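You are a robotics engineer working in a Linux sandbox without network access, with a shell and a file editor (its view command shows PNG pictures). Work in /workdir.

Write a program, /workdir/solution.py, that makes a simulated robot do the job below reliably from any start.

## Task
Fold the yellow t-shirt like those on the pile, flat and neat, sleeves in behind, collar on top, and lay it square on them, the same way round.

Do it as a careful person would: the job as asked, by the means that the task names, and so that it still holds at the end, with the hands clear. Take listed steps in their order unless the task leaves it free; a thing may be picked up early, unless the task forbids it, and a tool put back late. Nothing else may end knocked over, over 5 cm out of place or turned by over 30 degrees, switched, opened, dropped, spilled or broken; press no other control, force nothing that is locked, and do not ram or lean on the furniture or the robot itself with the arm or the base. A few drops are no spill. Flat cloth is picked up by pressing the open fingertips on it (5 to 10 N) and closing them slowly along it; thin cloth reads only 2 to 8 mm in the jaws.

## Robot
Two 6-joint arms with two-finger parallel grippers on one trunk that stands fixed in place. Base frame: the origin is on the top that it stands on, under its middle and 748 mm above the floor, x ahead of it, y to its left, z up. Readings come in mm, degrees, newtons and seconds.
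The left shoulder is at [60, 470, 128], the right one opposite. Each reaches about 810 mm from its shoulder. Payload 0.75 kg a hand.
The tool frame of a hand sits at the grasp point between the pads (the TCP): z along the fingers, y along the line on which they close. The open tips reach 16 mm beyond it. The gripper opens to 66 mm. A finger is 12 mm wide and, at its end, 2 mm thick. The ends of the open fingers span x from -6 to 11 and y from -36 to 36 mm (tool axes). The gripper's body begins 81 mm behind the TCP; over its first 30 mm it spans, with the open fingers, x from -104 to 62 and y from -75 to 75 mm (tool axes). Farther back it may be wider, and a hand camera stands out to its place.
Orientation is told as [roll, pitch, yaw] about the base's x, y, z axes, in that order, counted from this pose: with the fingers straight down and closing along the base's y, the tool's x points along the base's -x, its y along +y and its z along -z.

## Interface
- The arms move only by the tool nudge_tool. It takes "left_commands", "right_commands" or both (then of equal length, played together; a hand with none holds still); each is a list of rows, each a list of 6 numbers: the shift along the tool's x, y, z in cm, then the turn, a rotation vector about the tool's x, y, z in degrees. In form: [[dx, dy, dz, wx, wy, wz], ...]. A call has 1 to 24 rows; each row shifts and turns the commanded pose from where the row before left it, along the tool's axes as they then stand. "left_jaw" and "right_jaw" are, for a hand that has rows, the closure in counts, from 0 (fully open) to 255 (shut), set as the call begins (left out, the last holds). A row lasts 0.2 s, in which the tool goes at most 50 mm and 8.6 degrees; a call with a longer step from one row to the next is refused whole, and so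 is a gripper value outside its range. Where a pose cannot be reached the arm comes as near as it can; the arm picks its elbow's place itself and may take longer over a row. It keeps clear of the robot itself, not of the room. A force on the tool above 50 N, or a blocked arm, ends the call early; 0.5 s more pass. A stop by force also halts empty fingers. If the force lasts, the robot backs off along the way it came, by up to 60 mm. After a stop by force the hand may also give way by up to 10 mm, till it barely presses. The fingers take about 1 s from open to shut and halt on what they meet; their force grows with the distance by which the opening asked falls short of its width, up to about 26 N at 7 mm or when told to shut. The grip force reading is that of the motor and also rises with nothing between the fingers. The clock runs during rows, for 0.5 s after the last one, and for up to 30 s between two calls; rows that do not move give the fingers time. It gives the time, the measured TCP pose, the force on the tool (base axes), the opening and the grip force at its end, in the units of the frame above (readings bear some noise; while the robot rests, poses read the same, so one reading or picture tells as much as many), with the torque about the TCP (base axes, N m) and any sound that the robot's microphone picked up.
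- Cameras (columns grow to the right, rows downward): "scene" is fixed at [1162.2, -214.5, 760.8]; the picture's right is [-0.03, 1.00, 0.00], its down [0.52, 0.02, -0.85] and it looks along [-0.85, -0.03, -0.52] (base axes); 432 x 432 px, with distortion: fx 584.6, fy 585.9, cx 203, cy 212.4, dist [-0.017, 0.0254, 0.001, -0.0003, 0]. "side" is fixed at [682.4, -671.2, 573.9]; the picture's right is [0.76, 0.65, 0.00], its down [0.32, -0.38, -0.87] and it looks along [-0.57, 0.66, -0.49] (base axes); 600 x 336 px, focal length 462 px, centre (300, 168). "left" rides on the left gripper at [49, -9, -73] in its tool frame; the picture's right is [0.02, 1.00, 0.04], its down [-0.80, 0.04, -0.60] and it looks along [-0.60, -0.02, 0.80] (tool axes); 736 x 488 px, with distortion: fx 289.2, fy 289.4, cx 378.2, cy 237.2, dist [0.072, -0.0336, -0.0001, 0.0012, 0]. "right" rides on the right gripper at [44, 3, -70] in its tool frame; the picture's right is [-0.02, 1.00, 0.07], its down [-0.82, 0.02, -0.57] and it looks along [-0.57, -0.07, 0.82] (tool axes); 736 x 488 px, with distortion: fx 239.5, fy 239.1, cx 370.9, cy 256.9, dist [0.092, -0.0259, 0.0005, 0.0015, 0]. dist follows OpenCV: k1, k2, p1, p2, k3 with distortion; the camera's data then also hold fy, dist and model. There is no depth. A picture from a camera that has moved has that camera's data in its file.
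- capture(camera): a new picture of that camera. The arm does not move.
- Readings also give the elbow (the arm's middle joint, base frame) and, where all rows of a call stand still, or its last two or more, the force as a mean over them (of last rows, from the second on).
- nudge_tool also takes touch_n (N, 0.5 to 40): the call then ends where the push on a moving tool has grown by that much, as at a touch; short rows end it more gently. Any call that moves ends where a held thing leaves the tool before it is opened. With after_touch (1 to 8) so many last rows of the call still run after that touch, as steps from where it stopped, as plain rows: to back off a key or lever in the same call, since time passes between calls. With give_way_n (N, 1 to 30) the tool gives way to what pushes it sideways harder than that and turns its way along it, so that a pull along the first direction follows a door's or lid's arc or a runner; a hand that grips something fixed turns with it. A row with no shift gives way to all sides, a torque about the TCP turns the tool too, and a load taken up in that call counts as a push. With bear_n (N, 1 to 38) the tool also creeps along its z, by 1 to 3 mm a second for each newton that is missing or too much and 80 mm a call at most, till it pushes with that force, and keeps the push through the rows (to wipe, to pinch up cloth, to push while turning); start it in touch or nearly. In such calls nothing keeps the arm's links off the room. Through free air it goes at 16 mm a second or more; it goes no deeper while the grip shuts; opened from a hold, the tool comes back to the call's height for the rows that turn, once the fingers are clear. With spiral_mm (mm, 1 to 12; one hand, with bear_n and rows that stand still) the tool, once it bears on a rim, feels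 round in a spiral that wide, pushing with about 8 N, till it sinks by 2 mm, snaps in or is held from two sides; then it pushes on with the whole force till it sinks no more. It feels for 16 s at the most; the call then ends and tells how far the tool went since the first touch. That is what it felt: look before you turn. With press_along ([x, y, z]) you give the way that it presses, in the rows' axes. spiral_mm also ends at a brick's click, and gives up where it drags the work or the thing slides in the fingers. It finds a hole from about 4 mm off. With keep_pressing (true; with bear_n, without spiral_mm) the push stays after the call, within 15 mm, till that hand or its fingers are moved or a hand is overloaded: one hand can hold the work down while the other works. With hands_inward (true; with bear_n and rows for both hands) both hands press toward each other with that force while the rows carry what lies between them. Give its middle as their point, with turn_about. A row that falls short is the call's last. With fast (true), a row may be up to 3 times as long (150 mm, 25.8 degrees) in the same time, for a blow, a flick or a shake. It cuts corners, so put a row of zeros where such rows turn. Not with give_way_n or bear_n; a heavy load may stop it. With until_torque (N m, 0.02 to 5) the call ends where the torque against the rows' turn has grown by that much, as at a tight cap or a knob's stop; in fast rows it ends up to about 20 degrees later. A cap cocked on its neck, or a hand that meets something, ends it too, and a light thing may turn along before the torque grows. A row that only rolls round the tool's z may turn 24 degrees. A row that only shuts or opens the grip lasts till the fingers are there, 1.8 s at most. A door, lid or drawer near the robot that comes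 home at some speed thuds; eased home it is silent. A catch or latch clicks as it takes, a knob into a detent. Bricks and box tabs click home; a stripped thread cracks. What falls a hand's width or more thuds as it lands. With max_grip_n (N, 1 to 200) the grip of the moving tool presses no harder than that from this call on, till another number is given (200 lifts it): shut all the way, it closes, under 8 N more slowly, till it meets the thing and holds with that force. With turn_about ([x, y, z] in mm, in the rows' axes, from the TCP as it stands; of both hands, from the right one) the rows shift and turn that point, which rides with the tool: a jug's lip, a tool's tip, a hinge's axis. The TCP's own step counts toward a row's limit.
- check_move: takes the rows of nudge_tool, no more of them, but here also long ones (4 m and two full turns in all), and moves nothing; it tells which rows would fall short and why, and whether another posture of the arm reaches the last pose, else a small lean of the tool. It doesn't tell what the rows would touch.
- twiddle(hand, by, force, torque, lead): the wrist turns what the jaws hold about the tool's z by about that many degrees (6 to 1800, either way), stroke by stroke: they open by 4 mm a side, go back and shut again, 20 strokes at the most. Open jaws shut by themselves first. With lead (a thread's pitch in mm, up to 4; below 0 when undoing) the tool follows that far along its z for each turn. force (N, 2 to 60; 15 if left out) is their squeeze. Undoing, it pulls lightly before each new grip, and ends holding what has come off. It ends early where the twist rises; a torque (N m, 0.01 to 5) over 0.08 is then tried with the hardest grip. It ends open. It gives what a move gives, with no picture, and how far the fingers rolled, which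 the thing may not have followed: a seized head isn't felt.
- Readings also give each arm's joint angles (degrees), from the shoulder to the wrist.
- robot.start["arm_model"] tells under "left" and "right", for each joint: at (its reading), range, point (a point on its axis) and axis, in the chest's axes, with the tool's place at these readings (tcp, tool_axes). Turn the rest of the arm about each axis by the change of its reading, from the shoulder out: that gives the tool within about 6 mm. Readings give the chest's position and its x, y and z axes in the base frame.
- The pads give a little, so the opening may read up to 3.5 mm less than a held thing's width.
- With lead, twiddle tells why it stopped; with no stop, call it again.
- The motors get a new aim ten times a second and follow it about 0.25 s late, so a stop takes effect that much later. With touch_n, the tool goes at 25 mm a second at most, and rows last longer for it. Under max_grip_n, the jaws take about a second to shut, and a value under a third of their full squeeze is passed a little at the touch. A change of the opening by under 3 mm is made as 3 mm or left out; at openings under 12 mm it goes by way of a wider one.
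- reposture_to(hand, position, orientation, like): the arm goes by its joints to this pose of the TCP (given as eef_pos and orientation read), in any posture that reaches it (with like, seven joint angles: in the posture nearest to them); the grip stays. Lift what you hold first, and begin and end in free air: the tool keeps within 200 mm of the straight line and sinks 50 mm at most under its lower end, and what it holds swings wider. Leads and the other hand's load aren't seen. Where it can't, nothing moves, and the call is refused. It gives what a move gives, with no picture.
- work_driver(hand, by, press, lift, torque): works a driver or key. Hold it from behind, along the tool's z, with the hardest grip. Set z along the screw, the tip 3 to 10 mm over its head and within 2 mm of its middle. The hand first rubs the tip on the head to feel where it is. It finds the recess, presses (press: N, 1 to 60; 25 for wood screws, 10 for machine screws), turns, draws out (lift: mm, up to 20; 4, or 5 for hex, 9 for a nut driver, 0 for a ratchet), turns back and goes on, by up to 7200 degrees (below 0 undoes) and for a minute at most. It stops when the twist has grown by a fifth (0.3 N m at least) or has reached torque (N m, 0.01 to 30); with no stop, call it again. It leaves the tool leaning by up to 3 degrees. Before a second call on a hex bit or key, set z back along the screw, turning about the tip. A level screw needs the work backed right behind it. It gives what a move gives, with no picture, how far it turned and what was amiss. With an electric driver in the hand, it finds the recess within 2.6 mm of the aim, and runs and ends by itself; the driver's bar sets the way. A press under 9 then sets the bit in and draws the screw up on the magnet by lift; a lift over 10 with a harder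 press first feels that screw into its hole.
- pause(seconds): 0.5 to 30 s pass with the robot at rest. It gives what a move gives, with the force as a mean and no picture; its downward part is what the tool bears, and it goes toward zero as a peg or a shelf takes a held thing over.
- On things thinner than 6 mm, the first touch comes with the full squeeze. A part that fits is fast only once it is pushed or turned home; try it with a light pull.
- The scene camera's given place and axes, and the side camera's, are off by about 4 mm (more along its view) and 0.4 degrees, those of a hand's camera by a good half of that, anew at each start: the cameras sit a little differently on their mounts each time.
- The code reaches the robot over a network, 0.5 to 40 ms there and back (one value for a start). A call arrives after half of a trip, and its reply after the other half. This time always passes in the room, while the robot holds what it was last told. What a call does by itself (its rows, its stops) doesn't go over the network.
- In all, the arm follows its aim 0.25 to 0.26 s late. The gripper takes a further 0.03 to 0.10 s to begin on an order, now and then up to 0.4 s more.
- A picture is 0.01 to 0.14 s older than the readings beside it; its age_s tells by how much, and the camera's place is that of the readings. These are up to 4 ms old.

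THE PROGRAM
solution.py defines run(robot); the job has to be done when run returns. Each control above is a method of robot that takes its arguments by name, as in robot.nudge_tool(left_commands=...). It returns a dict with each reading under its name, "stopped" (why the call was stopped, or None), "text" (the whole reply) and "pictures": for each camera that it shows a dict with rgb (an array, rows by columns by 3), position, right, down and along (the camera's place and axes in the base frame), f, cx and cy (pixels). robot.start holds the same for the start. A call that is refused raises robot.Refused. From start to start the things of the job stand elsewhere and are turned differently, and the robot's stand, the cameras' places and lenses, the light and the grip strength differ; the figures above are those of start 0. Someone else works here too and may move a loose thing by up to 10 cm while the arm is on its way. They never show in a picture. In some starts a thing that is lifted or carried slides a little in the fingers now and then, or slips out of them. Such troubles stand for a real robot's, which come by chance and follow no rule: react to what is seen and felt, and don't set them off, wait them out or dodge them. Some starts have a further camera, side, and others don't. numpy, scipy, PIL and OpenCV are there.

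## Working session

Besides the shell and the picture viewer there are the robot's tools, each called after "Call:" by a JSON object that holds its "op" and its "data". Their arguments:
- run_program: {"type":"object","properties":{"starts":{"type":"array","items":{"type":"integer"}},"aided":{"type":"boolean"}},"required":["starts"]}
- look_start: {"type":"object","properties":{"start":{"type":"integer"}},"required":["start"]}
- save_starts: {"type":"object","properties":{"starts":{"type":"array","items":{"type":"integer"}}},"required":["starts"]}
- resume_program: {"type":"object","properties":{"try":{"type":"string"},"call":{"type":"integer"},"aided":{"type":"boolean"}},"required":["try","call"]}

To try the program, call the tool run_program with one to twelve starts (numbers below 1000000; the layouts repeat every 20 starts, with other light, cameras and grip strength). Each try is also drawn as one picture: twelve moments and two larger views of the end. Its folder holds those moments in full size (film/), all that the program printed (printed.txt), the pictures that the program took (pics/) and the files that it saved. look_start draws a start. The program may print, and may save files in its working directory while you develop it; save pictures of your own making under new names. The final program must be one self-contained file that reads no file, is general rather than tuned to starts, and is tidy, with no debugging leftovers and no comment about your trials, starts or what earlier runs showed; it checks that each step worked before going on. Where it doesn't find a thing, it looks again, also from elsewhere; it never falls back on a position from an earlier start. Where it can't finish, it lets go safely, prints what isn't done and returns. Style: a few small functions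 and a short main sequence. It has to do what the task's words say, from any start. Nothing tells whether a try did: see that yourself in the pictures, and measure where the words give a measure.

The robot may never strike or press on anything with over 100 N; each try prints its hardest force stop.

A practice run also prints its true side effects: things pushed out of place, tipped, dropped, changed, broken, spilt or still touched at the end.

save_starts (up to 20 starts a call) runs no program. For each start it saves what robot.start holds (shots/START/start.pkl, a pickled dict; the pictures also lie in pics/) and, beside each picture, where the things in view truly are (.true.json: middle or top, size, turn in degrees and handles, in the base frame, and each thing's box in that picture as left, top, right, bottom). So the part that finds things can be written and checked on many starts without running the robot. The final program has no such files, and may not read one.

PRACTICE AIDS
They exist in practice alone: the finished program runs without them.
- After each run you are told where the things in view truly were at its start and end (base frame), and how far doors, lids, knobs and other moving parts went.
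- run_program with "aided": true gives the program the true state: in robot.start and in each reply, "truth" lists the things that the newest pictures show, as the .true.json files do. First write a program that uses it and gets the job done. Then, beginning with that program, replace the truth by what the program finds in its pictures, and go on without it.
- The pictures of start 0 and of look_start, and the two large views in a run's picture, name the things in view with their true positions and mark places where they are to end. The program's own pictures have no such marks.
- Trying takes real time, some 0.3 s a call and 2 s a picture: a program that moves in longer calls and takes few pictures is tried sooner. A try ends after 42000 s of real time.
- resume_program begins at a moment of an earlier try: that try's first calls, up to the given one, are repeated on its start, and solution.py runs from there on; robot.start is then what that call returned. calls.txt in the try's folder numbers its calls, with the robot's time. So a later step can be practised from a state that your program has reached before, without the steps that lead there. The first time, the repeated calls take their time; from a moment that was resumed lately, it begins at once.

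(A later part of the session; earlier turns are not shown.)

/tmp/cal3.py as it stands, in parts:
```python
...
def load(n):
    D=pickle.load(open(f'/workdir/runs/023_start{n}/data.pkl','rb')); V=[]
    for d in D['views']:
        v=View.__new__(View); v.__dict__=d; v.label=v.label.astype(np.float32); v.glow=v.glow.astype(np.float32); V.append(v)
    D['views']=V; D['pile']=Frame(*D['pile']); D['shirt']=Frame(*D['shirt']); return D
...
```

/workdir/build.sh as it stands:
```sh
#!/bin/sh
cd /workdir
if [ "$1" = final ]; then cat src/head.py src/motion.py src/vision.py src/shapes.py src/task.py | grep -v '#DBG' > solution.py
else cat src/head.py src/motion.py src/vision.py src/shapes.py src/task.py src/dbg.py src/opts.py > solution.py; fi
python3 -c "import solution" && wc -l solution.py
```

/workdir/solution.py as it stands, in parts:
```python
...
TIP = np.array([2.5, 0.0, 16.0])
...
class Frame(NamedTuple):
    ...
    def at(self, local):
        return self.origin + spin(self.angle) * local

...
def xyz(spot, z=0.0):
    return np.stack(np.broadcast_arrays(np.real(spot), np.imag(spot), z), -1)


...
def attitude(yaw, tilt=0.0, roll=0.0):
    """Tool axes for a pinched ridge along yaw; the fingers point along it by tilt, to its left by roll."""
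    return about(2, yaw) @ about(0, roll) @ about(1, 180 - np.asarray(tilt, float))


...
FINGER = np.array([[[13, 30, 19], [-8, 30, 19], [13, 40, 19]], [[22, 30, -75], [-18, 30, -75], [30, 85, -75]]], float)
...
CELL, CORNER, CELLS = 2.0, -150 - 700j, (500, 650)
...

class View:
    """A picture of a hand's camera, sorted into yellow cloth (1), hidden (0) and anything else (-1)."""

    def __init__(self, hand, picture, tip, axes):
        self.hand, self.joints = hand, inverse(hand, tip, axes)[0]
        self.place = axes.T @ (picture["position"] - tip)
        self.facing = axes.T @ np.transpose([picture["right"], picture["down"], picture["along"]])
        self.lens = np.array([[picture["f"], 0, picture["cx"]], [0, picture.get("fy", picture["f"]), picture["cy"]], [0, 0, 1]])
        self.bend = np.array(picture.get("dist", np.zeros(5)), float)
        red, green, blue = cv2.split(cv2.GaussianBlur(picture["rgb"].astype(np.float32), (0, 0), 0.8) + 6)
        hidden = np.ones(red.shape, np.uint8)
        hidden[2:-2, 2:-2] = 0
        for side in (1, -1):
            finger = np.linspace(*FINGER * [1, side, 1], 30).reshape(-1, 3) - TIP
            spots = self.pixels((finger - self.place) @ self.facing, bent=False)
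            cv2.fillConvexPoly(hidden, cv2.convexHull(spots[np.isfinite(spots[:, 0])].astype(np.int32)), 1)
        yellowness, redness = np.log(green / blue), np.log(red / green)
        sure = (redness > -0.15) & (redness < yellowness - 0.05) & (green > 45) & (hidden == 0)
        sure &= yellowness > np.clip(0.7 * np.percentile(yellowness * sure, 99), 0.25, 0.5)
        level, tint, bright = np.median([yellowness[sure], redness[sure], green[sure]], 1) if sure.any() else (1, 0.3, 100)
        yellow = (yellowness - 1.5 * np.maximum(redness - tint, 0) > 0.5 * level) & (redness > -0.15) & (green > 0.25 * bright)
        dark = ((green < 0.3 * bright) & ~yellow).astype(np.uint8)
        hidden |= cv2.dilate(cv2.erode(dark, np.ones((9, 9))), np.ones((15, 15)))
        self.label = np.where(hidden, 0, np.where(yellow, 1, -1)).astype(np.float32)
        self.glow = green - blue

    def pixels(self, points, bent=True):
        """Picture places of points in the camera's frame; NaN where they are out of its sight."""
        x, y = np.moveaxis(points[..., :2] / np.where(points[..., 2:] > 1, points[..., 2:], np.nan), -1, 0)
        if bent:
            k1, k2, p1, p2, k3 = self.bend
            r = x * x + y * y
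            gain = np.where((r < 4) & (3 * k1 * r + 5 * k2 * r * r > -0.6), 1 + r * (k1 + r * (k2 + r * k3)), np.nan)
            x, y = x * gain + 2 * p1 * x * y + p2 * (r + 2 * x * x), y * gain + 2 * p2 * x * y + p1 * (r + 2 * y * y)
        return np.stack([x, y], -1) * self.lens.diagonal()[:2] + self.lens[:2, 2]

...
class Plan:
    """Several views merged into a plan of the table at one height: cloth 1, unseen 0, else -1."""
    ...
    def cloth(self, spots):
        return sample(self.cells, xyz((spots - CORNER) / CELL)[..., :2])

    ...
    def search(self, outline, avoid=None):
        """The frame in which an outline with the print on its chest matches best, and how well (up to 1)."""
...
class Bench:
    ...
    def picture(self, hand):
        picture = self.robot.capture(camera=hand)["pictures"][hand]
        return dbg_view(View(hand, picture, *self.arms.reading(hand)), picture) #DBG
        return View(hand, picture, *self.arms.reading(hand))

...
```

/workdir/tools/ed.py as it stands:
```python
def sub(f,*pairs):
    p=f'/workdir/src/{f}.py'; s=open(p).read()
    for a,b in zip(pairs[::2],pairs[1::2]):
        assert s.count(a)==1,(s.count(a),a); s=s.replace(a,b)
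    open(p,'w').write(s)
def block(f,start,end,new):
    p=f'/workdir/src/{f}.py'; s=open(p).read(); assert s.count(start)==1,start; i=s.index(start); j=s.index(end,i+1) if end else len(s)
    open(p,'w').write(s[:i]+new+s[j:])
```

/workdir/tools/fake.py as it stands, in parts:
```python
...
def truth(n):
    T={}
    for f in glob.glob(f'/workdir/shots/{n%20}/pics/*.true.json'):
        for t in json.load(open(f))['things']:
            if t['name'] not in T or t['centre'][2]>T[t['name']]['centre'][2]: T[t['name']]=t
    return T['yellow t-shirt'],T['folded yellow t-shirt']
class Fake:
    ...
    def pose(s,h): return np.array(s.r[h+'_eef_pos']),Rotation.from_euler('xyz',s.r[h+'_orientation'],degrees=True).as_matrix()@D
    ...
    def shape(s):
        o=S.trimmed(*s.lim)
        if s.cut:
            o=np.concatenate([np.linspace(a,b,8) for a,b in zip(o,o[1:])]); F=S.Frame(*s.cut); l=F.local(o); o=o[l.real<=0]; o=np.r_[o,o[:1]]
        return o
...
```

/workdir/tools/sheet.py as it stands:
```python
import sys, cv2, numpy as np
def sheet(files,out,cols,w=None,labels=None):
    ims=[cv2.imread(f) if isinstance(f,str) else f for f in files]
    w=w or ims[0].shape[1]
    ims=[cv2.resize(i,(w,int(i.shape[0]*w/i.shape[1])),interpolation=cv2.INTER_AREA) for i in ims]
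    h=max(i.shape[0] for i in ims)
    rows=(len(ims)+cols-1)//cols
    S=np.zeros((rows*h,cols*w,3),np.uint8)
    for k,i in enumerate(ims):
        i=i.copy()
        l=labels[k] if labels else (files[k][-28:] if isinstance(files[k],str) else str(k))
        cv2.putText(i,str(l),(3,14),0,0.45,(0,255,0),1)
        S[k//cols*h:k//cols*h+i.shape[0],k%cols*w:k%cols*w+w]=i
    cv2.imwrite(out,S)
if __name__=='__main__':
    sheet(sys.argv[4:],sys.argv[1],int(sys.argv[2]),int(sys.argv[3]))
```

```bash
cd /workdir && cat tools/allplans.py | head -30; cat tools/fake.py | head -60; cat > tools/casts2.py <<'E'
import sys,glob,cv2,json,re,numpy as np,pickle
from multiprocessing import Pool
def one(a):
    d,h=a
    fs=sorted(glob.glob(f'{d}/pics/*_{h}.png'))[:4]
    out=[]
    for f in fs:
        im=cv2.GaussianBlur(cv2.imread(f).astype(np.float32),(0,0),0.8)
        b,g,r=cv2.split(im+6)
        y=np.log(g/b); rd=np.log(r/g); s=(y+0.5*rd)*(g>45)*(rd<y+0.1)
        m=s>0.75*np.percentile(s,99)
        H,W=g.shape; low=im[int(.7*H):].reshape(-1,3); dk=low[low.max(1)<np.percentile(low.max(1),35)]
        fb,fg,fr=dk.mean(0)+1
        out.append((np.median(y[m]),np.median(rd[m]),np.median(g[m]),np.log(fg/fb),np.log(fr/fg),fg))
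    return (d,h,np.array(out)) if out else None
D={}
for d in sorted(glob.glob('shots/*'))+sorted(glob.glob('runs/*')):
    D[re.findall(r'(\d+)',d.split('/')[1].split('start')[-1])[0]]=d
R=[r for r in Pool(2).map(one,[(d,h) for d in D.values() for h in('left','right')]) if r]
pickle.dump(R,open('/tmp/casts.pkl','wb'))
np.set_printoptions(suppress=True,precision=2)
A=np.array([max(r[2],key=lambda o:o[0]+.5*o[1]) for r in R])
print(np.percentile(np.c_[A,A[:,0]-A[:,3],A[:,1]-A[:,4]],[0,1,5,50,95,99,100],axis=0))
print(np.corrcoef(A.T)); print(np.polyfit(A[:,4],A[:,1],1))
for r in R:
    if r[0][-3:] in('419','376','156','t42'): print(r[0],r[1]); print(r[2])
E
python3 tools/casts2.py
```

```text
import sys,glob,re,cv2; sys.path.insert(0,'/workdir/tools')
from sheet import sheet
ims=[];L=[]
for n in sys.argv[2:]:
    d=glob.glob(f'/workdir/runs/{sys.argv[1]}_start{n}')[0]
    lines=[l for l in open(d+'/log.txt') if re.match('shirt|pile|close|SETB',l)]; k=0; fs=[]
    for l,nx in zip(lines,lines[1:]+['']):
        if l[:4] in('shir','pile'): k+=1
        if l.startswith('shirt') and not nx.startswith('shirt'): fs.append(f'{d}/plan{k:02d}_shirt.png')
    for k,f in enumerate(fs[-3:]): ims.append(cv2.imread(f)); L.append(f'{n}.{k}')
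sheet(ims,'/workdir/view/a.png',6,270,L)
"""kinematic dry run with drawn pictures; the cloth follows the hands ideally"""
import sys,os,pickle,json,numpy as np,cv2,time
sys.path.insert(0,'/workdir'); import solution as S
from scipy.spatial.transform import Rotation
D=np.diag([-1.,1,-1])
import glob
def truth(n):
    T={}
    for f in glob.glob(f'/workdir/shots/{n%20}/pics/*.true.json'):
        for t in json.load(open(f))['things']:
            if t['name'] not in T or t['centre'][2]>T[t['name']]['centre'][2]: T[t['name']]=t
    return T['yellow t-shirt'],T['folded yellow t-shirt']
class Fake:
    class Refused(Exception): pass
    def __init__(s,n):
        s.start=pickle.load(open(f'/workdir/shots/{n}/start.pkl','rb')); s.r=dict(s.start); s.r['text']=''
        T,P=truth(n); c=lambda v:complex(*v[:2]); oc=[c(v) for v in T['own_corners']]; N=c(T['neck'])
        a0,b0,a1,b1=(oc[1],N,-151j,385) if n%20==10 else (oc[0],N,151j,385) if n%20==13 else (oc[0],oc[1],151j,-151j)
        ang=np.angle((b0-a0)/(b1-a1),deg=True); s.f=S.Frame(a0-S.spin(ang)*a1,ang); s.z=P['centre'][2]-49
        s.p=S.Frame(c(P['centre'])-303*S.spin(P['yaw']+90),P['yaw']+90); s.lim=[999,999,0]; s.cut={7:(280+145j,90),8:(250+115j,68),18:(250+118j,68),10:(80+70j,135)}.get(n%20); s.held=None; s.sz=s.z
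        s.mount={}
        for h in S.HANDS:
            p,R=s.pose(h); k=s.start['pictures'][h]; s.mount[h]=R.T@(k['position']-p),R.T@np.array([k['right'],k['down'],k['along']]).T
    def pose(s,h): return np.array(s.r[h+'_eef_pos']),Rotation.from_euler('xyz',s.r[h+'_orientation'],degrees=True).as_matrix()@D
    def tip(s,h): p,R=s.pose(h); return p+R@S.TIP
    def shape(s):
        o=S.trimmed(*s.lim)
        if s.cut:
            o=np.concatenate([np.linspace(a,b,8) for a,b in zip(o,o[1:])]); F=S.Frame(*s.cut); l=F.local(o); o=o[l.real<=0]; o=np.r_[o,o[:1]]
        return o
    def pause(s,seconds): return s.r
    def capture(s,camera):
        if camera not in S.HANDS: return dict(s.r)
        k=dict(s.start['pictures'][camera]); p,R=s.pose(camera); e=p+R@s.mount[camera][0]; A=R@s.mount[camera][1]
        k.update(position=e,right=A[:,0],down=A[:,1],along=A[:,2],dist=np.zeros(5)); im=np.zeros((488,736,3),np.uint8); im[:]=(90,100,120)
        for f,o,z in ((s.p,S.FOLDED,s.z+57),(s.f,s.shape(),s.sz)):
            for o,col in ((o,(190,140,40)),(np.r_[S.PRINT,S.PRINT[:1]],(110,70,55))):
                o=np.concatenate([np.linspace(a,b,20) for a,b in zip(o,o[1:])]); q=(S.xyz(f.at(o),z)-e)@A; q=q[q[:,2]>5]
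                if len(q)>2: cv2.fillPoly(im,[np.int32(16*(q[:,:2]/q[:,2:]*[k['f'],k['fy']]+[k['cx'],k['cy']]))],col,shift=4)
        k['rgb']=im; return dict(s.r,pictures={camera:k})
    def nudge_tool(s,**k):
        t=[complex(*s.tip(h)[:2]) for h in S.HANDS]
        if k.get('left_jaw')==193: s.cut=None
        if k.get("right_jaw")==255 and not s.held: s.held=[s.f.local(x) for x in t]; s.high=0
        elif s.held and k.get('right_jaw',255)<255:
            a,b=s.held; ang=np.angle((t[1]-t[0])/(b-a),deg=True); s.f=S.Frame(t[0]-S.spin(ang)*a,ang); s.held=None
            if s.high>100:
                pass
                if abs(a-b)<200: s.lim[2]=a.real+10; s.sz=s.z+80
                else: s.lim[int(a.imag<0)]=max(82,abs(a.imag)-8)
        for h in S.HANDS:
            p,R=s.pose(h)
            for r in k.get(h+'_commands',[]):
                assert np.linalg.norm(r[:3])<=5 and np.linalg.norm(r[3:])<=8.6,r
                p=p+R@r[:3]*10; R=R@Rotation.from_rotvec(r[3:],degrees=True).as_matrix(); n=len(k[h+'_commands']); s.high=max(getattr(s,'high',0),p[2])
            s.r[h+'_eef_pos']=p; s.r[h+'_orientation']=Rotation.from_matrix(R@D).as_euler('xyz',degrees=True)
            s.r[h+'_force']=[0,0,10. if s.tip(h)[2]<s.z+4 else 0]
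            if h+'_jaw' in k: s.r[h+'_grip_width']=max(6,round(66*(1-k[h+'_jaw']/255)))
        s.r['clock']=round(s.r['clock']+.5+.2*n,1); return s.r
if __name__=='__main__':
[[  0.4   -0.18  73.98  -0.2   -0.41   5.54   0.43   0.  ]
 [  0.55   0.06 105.41  -0.07  -0.11  10.54   0.46   0.05]
 [  0.61   0.11 113.57  -0.01  -0.07  13.71   0.52   0.08]
 [  0.87   0.22 143.08   0.1    0.05  19.68   0.76   0.17]
 [  1.26   0.33 181.08   0.25   0.17  27.43   1.13   0.25]
 [  1.51   0.38 200.06   0.28   0.22  30.02   1.34   0.29]
 [  1.68   0.44 222.69   0.29   0.37  40.49   1.48   0.38]]
[[ 1.   -0.    0.06  0.35  0.2  -0.05]
 [-0.    1.   -0.26  0.19  0.73 -0.17]
 [ 0.06 -0.26  1.   -0.02 -0.15  0.69]
 [ 0.35  0.19 -0.02  1.    0.38 -0.16]
 [ 0.2   0.73 -0.15  0.38  1.   -0.21]
 [-0.05 -0.17  0.69 -0.16 -0.21  1.  ]]
[0.68 0.18]
runs/008_start156 left
[[  0.41   0.23  63.3    0.14   0.11  14.81]
 [  0.73   0.26 161.87   0.15   0.13  16.26]
 [  0.73   0.26 167.1    0.15   0.13  17.09]
 [  0.62   0.25 127.39   0.14   0.13  16.24]]
runs/008_start156 right
[[  0.74   0.44 138.57   0.3    0.39  13.81]
 [  0.75   0.44 144.55   0.29   0.37  15.47]
 [  0.65   0.43 114.04   0.37   0.4   15.19]
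 [  0.65   0.43 122.07   0.3    0.36  16.94]]
runs/026_start376 left
[[  0.39   0.07  74.34   0.09  -0.15  18.26]
 [  1.05   0.02 181.09   0.1   -0.11  22.83]
 [  0.98   0.02 170.9    0.06  -0.12  21.06]
 [  1.01   0.02 166.18   0.07  -0.13  20.7 ]]
runs/026_start376 right
[[  1.15   0.14 147.61   0.14   0.08  15.37]
 [  1.19   0.14 163.64   0.08   0.03  25.55]
 [  1.19   0.14 155.96   0.08   0.04  26.46]
 [  1.18   0.14 159.25   0.1    0.05  21.15]]
runs/010_start42 left
[[  0.34   0.2  108.56  -0.06   0.02  14.06]
 [  0.39   0.21 152.48  -0.03   0.    17.61]
 [  0.39   0.21 128.95  -0.06   0.02  15.57]
 [  0.4    0.22 129.03  -0.06  -0.01  14.41]]
runs/010_start42 right
[[  0.54   0.16 155.1    0.07  -0.05  13.64]
 [  0.55   0.16 153.87   0.06  -0.04  18.3 ]
 [  0.55   0.16 158.43   0.08  -0.04  19.93]
 [  0.55   0.16 148.16   0.07  -0.06  17.18]]
runs/027_start419 left
[[  0.68  -0.18 199.53  -0.2   -0.41  24.58]
 [  0.66  -0.18 203.58  -0.19  -0.45  25.98]
 [  0.67  -0.18 207.07  -0.19  -0.42  28.26]
 [  0.67  -0.18 197.72  -0.19  -0.46  25.7 ]]
runs/027_start419 right
[[  1.06   0.21 160.16   0.25   0.18  17.75]
 [  1.05   0.21 183.24   0.2    0.14  29.38]
 [  1.05   0.21 168.98   0.21   0.15  24.89]
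 [  1.06   0.21 184.63   0.19   0.13  30.03]]
```

```bash
cd /workdir && cp -r src /tmp/src_027 && cp solution.py /tmp/old_solution.py && python3 - <<'E'
exec(open('tools/ed.py').read())
block('vision','''        red, green, blue = cv2.split(cv2.GaussianBlur(picture["rgb"]''','''    def pixels(''','''        hidden = self.fingers(picture["rgb"].shape[:2])
        red, green, blue = balanced(picture["rgb"], hidden > 0)
        yellow, dark = yellow_and_dark(red, green, blue, hidden == 0)
        hidden |= cv2.dilate(cv2.erode(dark.astype(np.uint8), np.ones((9, 9))), np.ones((15, 15)))
        self.label = np.pad(np.where(hidden, 0, np.where(yellow, 1, -1))[2:-2, 2:-2], 2).astype(np.float32)
        self.glow = green - blue

    def fingers(self, shape):
        """The part of the picture that the open fingers may cover."""
        mask = np.zeros(shape, np.uint8)
        for side in (1, -1):
            finger = np.linspace(*FINGER * [1, side, 1], 30).reshape(-1, 3) - TIP
            spots = self.pixels((finger - self.place) @ self.facing, bent=False)
            cv2.fillConvexPoly(mask, cv2.convexHull(spots[np.isfinite(spots[:, 0])].astype(np.int32)), 1)
        return mask

''')
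sub('vision','''class View:''','''def balanced(rgb, fingers):
    """The colour planes without the camera's cast, which shows on the dark grey fingers."""
    rgb = cv2.GaussianBlur(rgb.astype(np.float32), (0, 0), 0.8)
    light = rgb[fingers].sum(1)
    grey = rgb[fingers][light <= np.median(light)].mean(0) + 4
    return cv2.split(rgb * grey[1] / grey + 6)


def yellow_and_dark(red, green, blue, visible):
    """Where a picture has the colour of its yellowest large patch, and where it is too dark to tell."""
    yellowness, redness = np.log(green / blue), np.log(red / green)
    sure = (redness > -0.15) & (redness < yellowness - 0.05) & (green > 45) & visible
    sure &= yellowness > np.clip(0.7 * np.percentile(yellowness * sure, 99), 0.25, 0.5)
    level, tint, bright = np.median([yellowness[sure], redness[sure], green[sure]], 1) if sure.any() else (1, 0.3, 100)
    yellow = (yellowness - 1.5 * np.maximum(redness - tint, 0) > 0.5 * level) & (redness > -0.15) & (green > 0.25 * bright)
    return yellow, (green < 0.3 * bright) & ~yellow


class View:''')
E
./build.sh && cat > tools/segcmp.py <<'E'
import sys,glob,cv2,json,re,numpy as np,pickle,importlib.util
sys.path.insert(0,'/workdir'); sys.path.insert(0,'/tmp'); sys.path.insert(0,'/workdir/tools')
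import solution as N, old_solution as O
from multiprocessing import Pool
AX=N.attitude(0); TIP=np.array([300.,300,300])
def pic(f,gain=(1,1,1)):
    k=json.load(open(f[:-4]+'.json')); k['rgb']=np.clip(cv2.imread(f)[...,::-1]*np.array(gain),0,255).astype(np.uint8)
    k['position']=TIP+AX@(np.array([47,0,-72])-N.TIP); k['right']=AX@[0,1,0]; k['down']=AX@[-.81,0,-.586]; k['along']=AX@[-.586,0,.81]
    return k
def lab(M,k): return M.View('left',k,TIP,AX).label
def diff(a,b): return ((a*b)<0).sum()/max(3000,(a>0).sum())
def one(f):
    k=pic(f); o,n=lab(O,k),lab(N,k)
    return f,diff(o,n),*[diff(n,lab(N,pic(f,g))) for g in((.65,1,1.35),(1.3,1,.65),(.75,1,.75),(1.2,.9,1.2))]
if __name__=='__main__':
    D={}
    for d in sorted(glob.glob('runs/*')): D[d.split('start')[-1]]=d
    rng=np.random.default_rng(0); F=[]
    for d in D.values():
        for h in('left','right'):
            fs=sorted(glob.glob(f'{d}/pics/*_{h}.png'))[1:]
            if fs: F+=[fs[0],*rng.choice(fs,2)]
    R=Pool(2).map(one,F,8); pickle.dump(R,open('/tmp/segcmp.pkl','wb'))
    A=np.array([r[1:] for r in R]); np.set_printoptions(precision=3); print(len(A)); print(np.percentile(A,[50,90,97,99,100],axis=0))
    for k in range(5): print([(R[i][0][5:],round(A[i,k],2)) for i in np.argsort(-A[:,k])[:8]])
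E
time python3 tools/segcmp.py
```

```text
1055 solution.py
1056
[[0.008 0.006 0.009 0.005 0.005]
 [0.028 0.014 0.027 0.013 0.015]
 [0.07  0.032 0.076 0.037 0.044]
 [0.196 0.084 0.17  0.097 0.101]
 [9.664 0.445 3.837 1.435 0.87 ]]
[('027_start419/pics/003_left.png', 9.66), ('027_start419/pics/051_left.png', 3.18), ('027_start419/pics/047_left.png', 2.06), ('023_start310/pics/051_right.png', 1.11), ('023_start301/pics/054_right.png', 0.94), ('023_start328/pics/050_right.png', 0.7), ('023_start315/pics/048_right.png', 0.57), ('023_start313/pics/049_right.png', 0.39)]
[('023_start301/pics/054_right.png', 0.44), ('023_start308/pics/050_right.png', 0.44), ('023_start310/pics/051_right.png', 0.29), ('023_start328/pics/050_right.png', 0.27), ('019_start218/pics/003_left.png', 0.14), ('023_start308/pics/066_left.png', 0.13), ('023_start315/pics/048_right.png', 0.11), ('023_start319/pics/003_left.png', 0.11)]
[('023_start310/pics/051_right.png', 3.84), ('023_start315/pics/048_right.png', 1.57), ('023_start328/pics/050_right.png', 1.08), ('023_start308/pics/060_left.png', 0.8), ('023_start301/pics/054_right.png', 0.69), ('023_start308/pics/066_left.png', 0.52), ('016_start175/pics/095_right.png', 0.38), ('015_start144/pics/155_left.png', 0.26)]
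[('023_start315/pics/048_right.png', 1.44), ('023_start310/pics/051_right.png', 0.76), ('023_start308/pics/066_left.png', 0.47), ('023_start328/pics/050_right.png', 0.35), ('023_start301/pics/054_right.png', 0.34), ('016_start175/pics/095_right.png', 0.22), ('023_start308/pics/060_left.png', 0.18), ('024_start348/pics/011_right.png', 0.15)]
[('023_start328/pics/050_right.png', 0.87), ('023_start310/pics/051_right.png', 0.56), ('023_start308/pics/050_right.png', 0.38), ('023_start301/pics/054_right.png', 0.29), ('026_start369/pics/003_left.png', 0.15), ('026_start369/pics/151_left.png', 0.14), ('023_start308/pics/066_left.png', 0.12), ('015_start144/pics/155_left.png', 0.12)]
real	2m45.124s
user	4m42.703s
sys	0m39.734s
```

```bash
cd /workdir && cat > /tmp/w.py <<'E'
import sys; sys.path.insert(0,'/workdir/tools')
from segcmp import *
from sheet import sheet
R=[r for r in pickle.load(open('/tmp/segcmp.pkl','rb')) if '023_' not in r[0] and '419/pics/04' not in r[0] and '419/pics/05' not in r[0]]
A=np.array([r[1:] for r in R]); print(np.percentile(A,[50,90,97,99,100],axis=0).round(3))
ims=[];L=[]
for i in np.argsort(-A[:,0])[:12]:
    k=pic(R[i][0]); im=k['rgb'][...,::-1].copy()
    for M,c in((O,(0,0,255)),(N,(255,0,0))):
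        cv2.drawContours(im,cv2.findContours((lab(M,k)>0).astype(np.uint8),1,1)[0],-1,c,2)
    ims.append(im); L.append(R[i][0][5:]+' %.2f'%A[i,0])
sheet(ims,'/workdir/view/a.png',4,400,L)
E
python3 /tmp/w.py
```

```text
[[0.  0.  0.  0.  0. ]
 [0.  0.  0.  0.  0. ]
 [0.1 0.  0.1 0.  0. ]
 [0.1 0.1 0.1 0.1 0.1]
 [9.7 0.1 0.4 0.2 0.2]]
```

View /workdir/view/a.png

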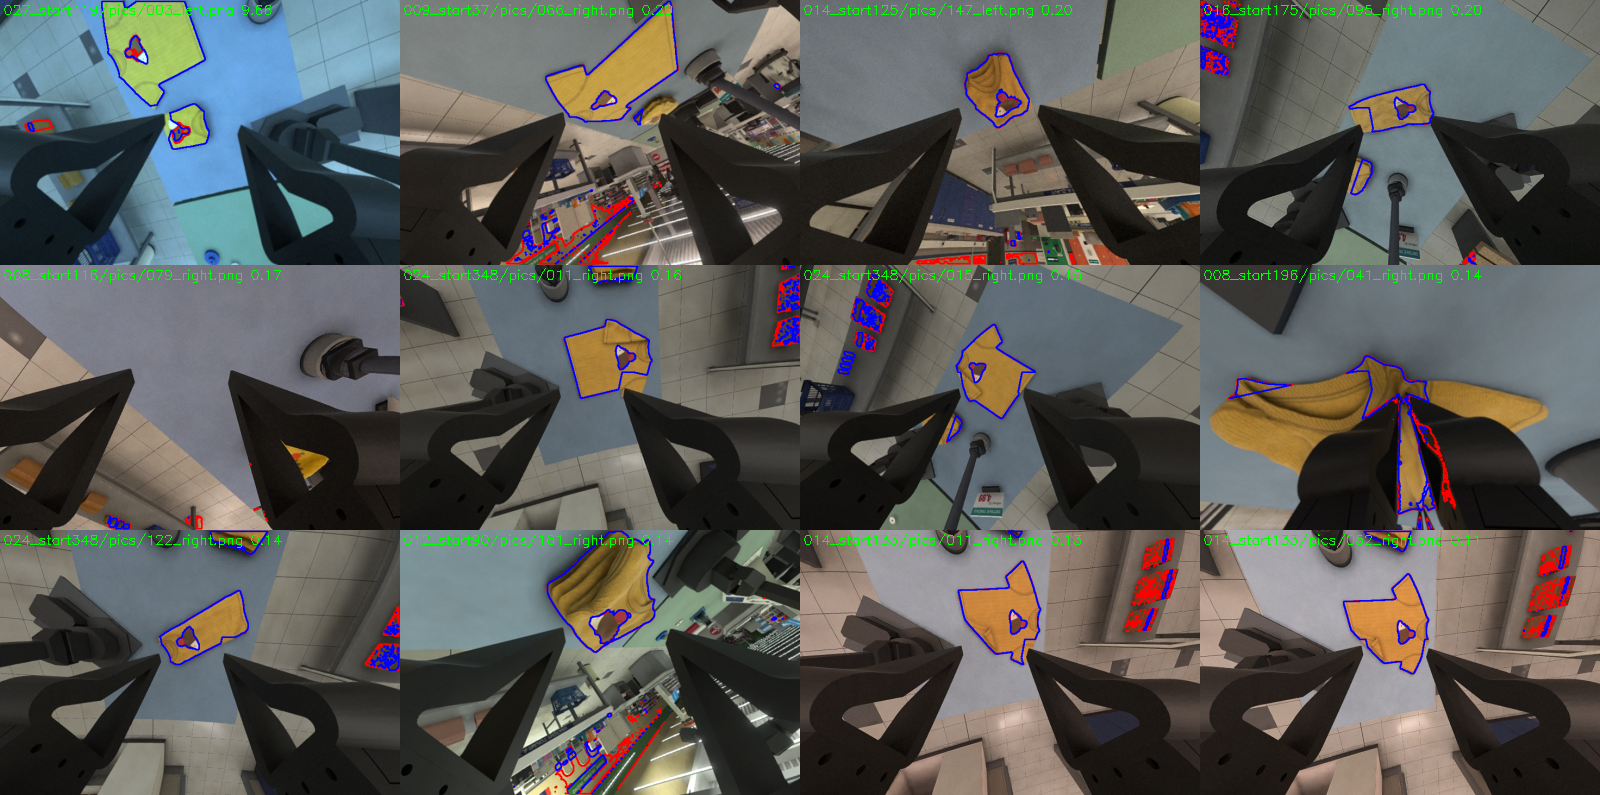

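```bash
cd /workdir && cat > /tmp/w2.py <<'E'
import sys; sys.path.insert(0,'/workdir/tools')
from segcmp import *
from sheet import sheet
def variants(f):
    k=pic(f); im=k['rgb'].astype(np.float32); g=im.mean(2,keepdims=True); rng=np.random.default_rng(0)
    return [dict(k,rgb=np.clip(x,0,255).astype(np.uint8)) for x in (im,im*.35+rng.normal(0,2,im.shape),im*1.7,g+(im-g)*.6,im+rng.normal(0,12,im.shape))]
def one(f):
    L=[lab(N,k) for k in variants(f)]
    return f,*[diff(L[0],l) for l in L[1:]]
D={}
for d in sorted(glob.glob('runs/01[2-9]*')+glob.glob('runs/02*')): D[d.split('start')[-1]]=d
F=[sorted(glob.glob(f'{d}/pics/*_{h}.png'))[2] for d in D.values() for h in('left','right') if len(glob.glob(f'{d}/pics/*_{h}.png'))>2]
R=Pool(2).map(one,F,8); A=np.array([r[1:] for r in R]); np.set_printoptions(precision=3); print(len(A)); print(np.percentile(A,[50,90,97,99,100],axis=0))
ims=[];L=[]
for c in range(4):
  for i in np.argsort(-A[:,c])[[0,2,5,10]]:
    k=variants(R[i][0])[c+1]; im=k['rgb'][...,::-1].copy()
    cv2.drawContours(im,cv2.findContours((lab(N,k)>0).astype(np.uint8),1,1)[0],-1,(255,0,0),2)
    ims.append(im); L.append(R[i][0][5:]+' %.2f'%A[i,c])
sheet(ims,'/workdir/view/a.png',4,330,L)
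E
python3 /tmp/w2.py
```

```text
266
[[0.012 0.022 0.007 0.033]
 [0.028 0.078 0.014 0.062]
 [0.058 0.137 0.035 0.097]
 [0.102 0.322 0.064 0.159]
 [0.211 0.551 0.149 0.289]]
```

View /workdir/view/a.png

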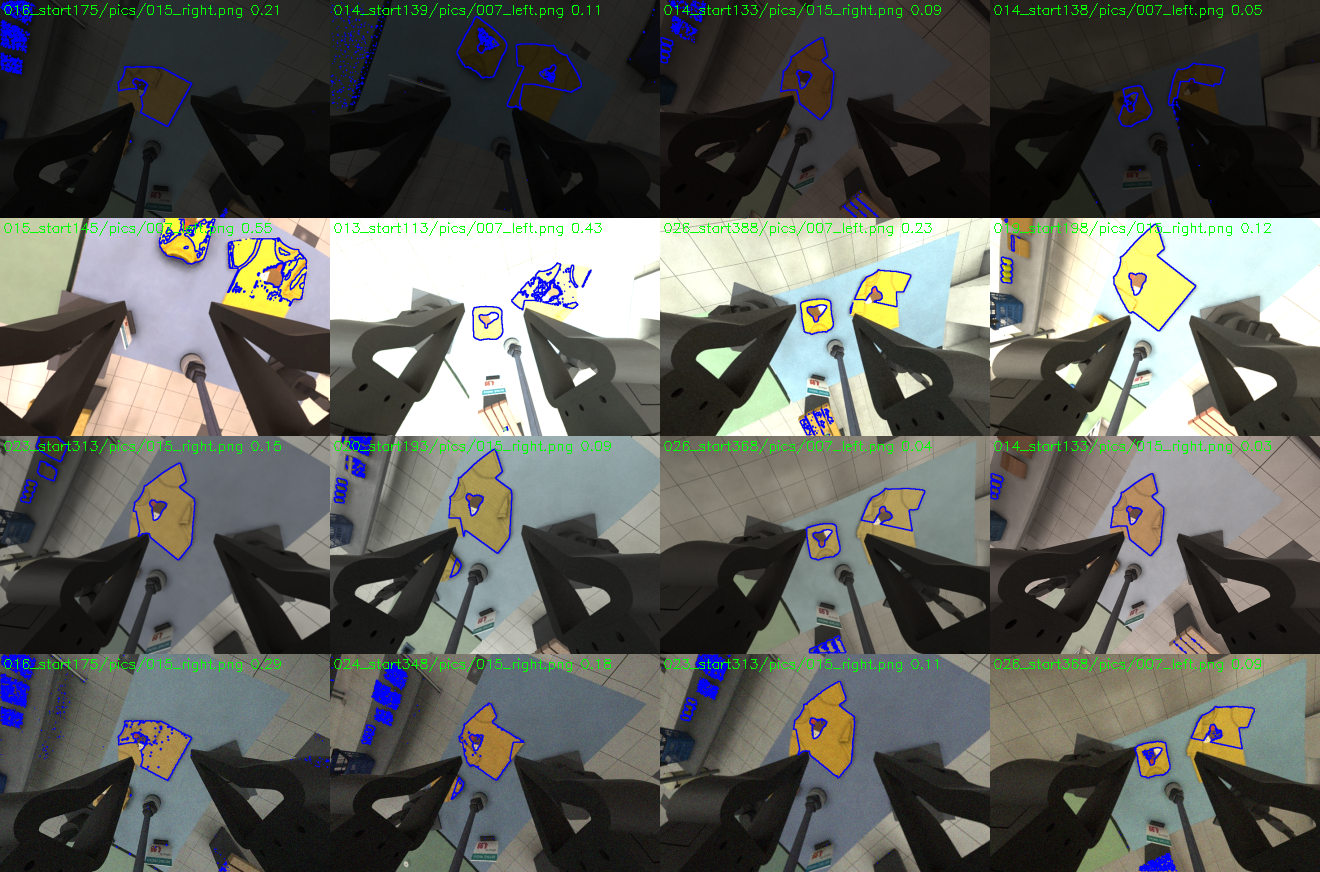

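```bash
cd /workdir && python3 - <<'E'
exec(open('tools/ed.py').read())
sub('vision','''    yellow = (yellowness - 1.5 * np.maximum(redness - tint, 0) > 0.5 * level) & (redness > -0.15) & (green > 0.25 * bright)
''','''    yellow = yellowness - 1.5 * np.maximum(redness - tint, 0) > 0.5 * level
    yellow &= (redness > tint - 0.35) & (green > 0.25 * bright)
''','else (1, 0.3, 100)','else (0.9, 0.2, 100)')
E
./build.sh; python3 /tmp/w2.py; head -c 1500 runs/027_start400/calls.txt; ls runs/027_start400 runs/027_start400/film; ls runs/027_start400/pics | tr '\n' ' '; cat tools/wid.py; cat shots/0/pics/000_side.true.json | head -c 1500
```

```text
1056 solution.py
266
[[0.012 0.022 0.007 0.033]
 [0.028 0.069 0.014 0.062]
 [0.058 0.12  0.036 0.1  ]
 [0.104 0.211 0.064 0.158]
 [0.248 0.436 0.149 0.289]]
1 1.1 s pause
2 4.1 s nudge_tool
3 4.1 s capture
4 9.6 s nudge_tool
5 12.5 s nudge_tool
6 12.5 s capture
7 18.0 s nudge_tool
8 19.5 s nudge_tool
9 19.5 s capture
10 25.0 s nudge_tool
11 27.9 s nudge_tool
12 28.0 s capture
13 31.3 s nudge_tool
14 31.4 s capture
15 34.2 s nudge_tool
16 34.2 s capture
17 37.1 s nudge_tool
18 37.1 s capture
19 42.5 s nudge_tool
20 44.1 s nudge_tool
21 44.1 s capture
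22 49.5 s nudge_tool
23 51.1 s nudge_tool
24 51.1 s capture
25 54.0 s nudge_tool
26 54.0 s capture
27 56.8 s nudge_tool
28 56.8 s capture
29 61.5 s nudge_tool
30 61.5 s capture
31 64.9 s nudge_tool
32 64.9 s capture
33 69.1 s nudge_tool
34 69.2 s capture
35 72.0 s nudge_tool
36 72.0 s capture
37 78.0 s nudge_tool
38 79.5 s nudge_tool
39 79.5 s capture
40 85.0 s nudge_tool
41 86.5 s nudge_tool
42 86.6 s capture
43 89.6 s nudge_tool
44 89.6 s capture
45 94.3 s nudge_tool
46 94.3 s capture
47 103.2 s nudge_tool
48 105.4 s nudge_tool
49 105.4 s capture
50 105.5 s capture
51 108.1 s nudge_tool
52 110.2 s nudge_tool
53 110.9 s nudge_tool
54 118.1 s nudge_tool
55 123.5 s nudge_tool
56 128.9 s nudge_tool
57 130.6 s nudge_tool
58 130.6 s capture
59 130.7 s capture
60 132.2 s nudge_tool
61 133.6 s nudge_tool
62 138.4 s nudge_tool
63 138.4 s capture
64 143.8 s nudge_tool
65 145.8 s nudge_tool
66 145.8 s capture
67 148.9 s nudge_tool
68 148.9 s capture
69 153.6 s nudge_tool
70 153.6 s capture
71 159.7 s nudge_tool
72 159.8 s capture
73 159.8 s capture
74 162.4 s nudge_tool
75 164.6 s nudge_tool
7runs/027_start400:
calls.txt
end_side0.png
end_side1.png
end_top.png
film
film.png
log.txt
pics
plan01_pile.png
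plan02_shirt.png
plan03_shirt.png
plan04_shirt.png
plan05_shirt.png
plan06_shirt.png
plan07_shirt.png
plan08_pile.png
printed.txt
solution.py

runs/027_start400/film:
00_0s.png
01_25s.png
02_50s.png
03_72s.png
04_94s.png
05_118s.png
06_146s.png
07_172s.png
08_201s.png
09_240s.png
10_273s.png
11_305s.png
000_left.json 000_left.png 000_right.json 000_right.png 000_scene.json 000_scene.png 000_side.json 000_side.png 003_left.json 003_left.png 007_left.json 007_left.png 011_right.json 011_right.png 015_right.json 015_right.png 018_right.json 018_right.png 020_right.json 020_right.png 023_right.json 023_right.png 027_right.json 027_right.png 031_left.json 031_left.png 033_left.json 033_left.png 036_left.json 036_left.png 038_left.json 038_left.png 041_left.json 041_left.png 043_left.json 043_left.png 046_left.json 046_left.png 050_right.json 050_right.png 054_right.json 054_right.png 056_right.json 056_right.png 059_right.json 059_right.png 063_left.json 063_left.png 064_right.json 064_right.png 075_scene.json 075_scene.png 076_side.json 076_side.png 081_right.json 081_right.png 085_right.json 085_right.png 087_right.json 087_right.png 090_right.json 090_right.png 092_left.json 092_left.png 093_right.json 093_right.png 101_scene.json 101_scene.png 102_side.json 102_side.png 106_right.json 106_right.png 110_right.json 110_right.png 112_right.json 112_right.png 115_right.json 115_right.png 117_left.json 117_left.png 119_left.json 119_left.png 122_left.json 122_left.png 125_left.json 125_left.png 126_right.json 126_right.png 134_scene.json 134_scene.png 135_side.json 135_side.png 137_scene.json 137_scene.png 138_side.json 138_side.png 142_left.json 142_left.png 143_left.json 143_left.png 153_left.json 153_left.png 155_left.json 155_left.png 158_left.json 158_left.png 159_left.json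 159_left.png 161_left.json 161_left.png 163_left.json 163_left.png 165_right.json 165_right.png import sys,glob,re,numpy as np
def nums(s): return np.array(list(map(float,re.findall(r'-?\d+\.?\d*|nan',s))))
for run in sys.argv[1:]:
  for d in sorted(glob.glob(f'/workdir/runs/{run}_*'),key=lambda d:int(re.findall(r'start(\d+)',d)[0])):
    try: L=open(d+'/log.txt').read().split('\n')
    except: continue
    E=[l for l in L if l.startswith('END')]; ed=[x for x in L if x.startswith('edges 2')]
    if not E or not ed: continue
    e=nums(E[-1]); cs=e[2:10].reshape(4,2); cs=cs[np.argsort(np.arctan2(cs[:,1],cs[:,0]))]; g=nums(ed[-1])[3:]; p=nums([x for x in L if x.startswith('pile')][-1])
    e0=nums(E[0]); c0=e0[2:10].reshape(4,2); c0=c0[np.argsort(np.arctan2(c0[:,1],c0[:,0]))]
    print(d[14:],L[0][4:].ljust(12),'pile',int(2*p[-2]),'strip',(g[:3]+g[3:]),'collar',int(c0[2,1]-c0[1,1]),int(cs[2,1]-cs[1,1]),'fold',int(cs[3,1]-cs[0,1]),*['%d,%d'%tuple(c) for c in cs],'neck %d,%d'%tuple(e[18:20]))
{"time_s": 0.0, "things": [{"name": "yellow t-shirt", "centre": [254.0, -188.0, -5.0], "corners": [[56.0, -33.0, -7.0], [45.0, -334.0, -6.0], [369.0, -393.0, -7.0], [368.0, 31.0, -6.0]], "top_z": 25.0, "own_corners": [[56.0, -33.0, -7.0], [45.0, -334.0, -6.0], [375.0, -382.0, -7.0], [368.0, 31.0, -6.0]], "lies_open": 0.99, "neck": [427.0, -204.0, -4.0], "box": [160, 199, 411, 336]}, {"name": "folded yellow t-shirt", "centre": [339.0, 184.0, 42.0], "size": [180.0, 199.0, 20.0], "yaw": 88.0, "tilt": 0, "foot_top_z": [32.0, 52.0], "box": [388, 158, 490, 213]}, {"name": "folded yellow t-shirt", "centre": [338.0, 179.0, 22.0], "size": [180.0, 199.0, 20.0], "yaw": 89.0, "tilt": 0, "foot_top_z": [9.0, 34.0], "box": [386, 183, 487, 222]}, {"name": "folded yellow t-shirt", "centre": [343.0, 185.0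, 1.0], "size": [180.0, 199.0, 20.0], "yaw": 86.0, "tilt": 0, "foot_top_z": [-11.0, 14.0], "box": [389, 193, 489, 230]}]}
```

```bash
cd /workdir && cat > tools/final.py <<'E'
"""rectify the last pile views of final-build runs; measure the outline in the frame of the pile as seen before"""
import sys,glob,re,os,json,cv2,numpy as np
sys.path.insert(0,'/workdir'); sys.path.insert(0,'/workdir/tools')
import solution as S
from sheet import sheet
from segcmp import pic,TIP,AX
from fake import truth
from scipy import ndimage
def view(f):
    v=S.View('left',pic(f),TIP,AX); k=json.load(open(f[:-4]+'.json'))
    v.pose=lambda e:(np.array(k['position']),np.array([k['right'],k['down'],k['along']]).T); v.bgr=cv2.imread(f); return v
def warp(v,P):
    eye,ax=v.pose(0); uv=np.nan_to_num(v.pixels((P-eye)@ax),nan=-9).astype(np.float32); im=cv2.remap(v.bgr,uv,None,2)
    return np.clip(im*(215/np.percentile(im.max(2),92)),0,255).astype(np.uint8)
ims=[];L=[]
for d in [d for r in sys.argv[1].split(',') for d in sorted(glob.glob(f'/workdir/runs/{r}_*'),key=lambda d:int(d.split('start')[1]))]:
    n=int(d.split('start')[1])
    if sys.argv[2:] and str(n) not in sys.argv[2:]: continue
    fs=[f for f in sorted(glob.glob(d+'/pics/*.png')) if f.endswith(('left.png','right.png'))]
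    if os.path.exists(d+'/log.txt'): fs=fs[:-4]
    last=max(i for i,f in enumerate(fs) if f.endswith('right.png'))
    if len(fs)-last<4: print(n,'no end views'); continue
    b,a=view(fs[last-3]),view(fs[-2]); z=truth(n)[1]['centre'][2]
    pb=S.Plan([b],0,z+4); P=truth(n)[1]; c=complex(*P['centre'][:2])
    g=S.CORNER+S.CELL*(np.arange(S.CELLS[0])[:,None]+1j*np.arange(S.CELLS[1])); pb.cells[abs(g-c)>230]=-1
    F=pb.search(S.FOLDED)[0]; pa=S.Plan([a],0,z+22)
    Lc=np.arange(135,-135,-.5)[:,None]+1j*np.arange(135,-135,-.5); W=F.at(Lc+303)
    m=ndimage.binary_fill_holes(pa.cloth(W)>0); lb,_=ndimage.label(m); m=lb==lb[270,270]; q=Lc[m]
    e=[q.real.max(),q.real.min(),q.imag.max(),q.imag.min()]; w=m.sum(1)/2; rows=np.flatnonzero(w)
    print(n,'size %d x %d'%(e[2]-e[3],e[0]-e[1]),'edges vs box: collar %+d fold %+d left %+d right %+d'%(e[0]-99.5,-e[1]-99.5,e[2]-90,-e[3]-90),'widths',w[rows[[70,len(rows)//2,-50]]],'fill %.2f'%(m.sum()/4/(e[2]-e[3])/(e[0]-e[1])),open(d+'/printed.txt').read().strip().replace('\n',' | '))
    im=warp(a,S.xyz(W,z+22)); cv2.rectangle(im,(90,71),(450,469),(0,0,255),2)
    s=[]
    for f in (fs[-3],fs[-1]):
        v=view(f); eye,_=v.pose(0); dd=S.xyz(F.at(303),z+10)-eye; r=np.cross(dd,[0,0,1]); r/=np.linalg.norm(r); u=np.cross(dd,r); u/=np.linalg.norm(u); t=np.arange(-150,150,.6)
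        s.append(cv2.resize(warp(v,eye+dd+t[None,:,None]*r+t[50:-50,None,None]*u),(160,125),interpolation=cv2.INTER_AREA))
    ims.append(np.hstack([cv2.resize(im,(250,250),interpolation=cv2.INTER_AREA),np.vstack(s)])); L.append(str(n))
sheet(ims,'/workdir/view/b.png',min(4,len(ims)),410,L)
E
python3 tools/final.py 027; ./build.sh final; grep -c "dbg\|DBG" solution.py; timeout 500 python3 tools/fake.py 3 | tail -3
```

```text
400 size 175 x 205 edges vs box: collar +4 fold +2 left +0 right -4 widths [167.5 168.  124.5] fill 0.83 
401 size 192 x 202 edges vs box: collar -7 fold +10 left -1 right +13 widths [191.  175.5 152. ] fill 0.83 
403 size 188 x 205 edges vs box: collar -2 fold +9 left +7 right +1 widths [174. 183. 163.] fill 0.84 
404 size 196 x 205 edges vs box: collar +0 fold +6 left +14 right +1 widths [188.5 184.5 160. ] fill 0.81 
406 size 185 x 211 edges vs box: collar +3 fold +8 left +11 right -6 widths [149.5 178.5 155. ] fill 0.82 
408 size 178 x 202 edges vs box: collar +0 fold +2 left -8 right +7 widths [175.5 165.5 157.5] fill 0.86 
410 size 206 x 210 edges vs box: collar +8 fold +3 left +18 right +7 widths [195.  179.5 137. ] fill 0.77 
412 size 194 x 203 edges vs box: collar +0 fold +4 left +16 right -2 widths [186.  187.  173.5] fill 0.86 
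415 size 204 x 203 edges vs box: collar -7 fold +12 left +9 right +15 widths [189.5 192.  165. ] fill 0.83 
416 size 198 x 203 edges vs box: collar -3 fold +7 left +4 right +14 widths [196.  179.5 162.5] fill 0.81 
418 size 200 x 209 edges vs box: collar -7 fold +18 left +7 right +13 widths [197.  177.5 157.5] fill 0.80 
419 no end views
970 solution.py
0
Not done: the shirt sticks out over the edge of the pile
3 clock 255.5 cpu 14
```

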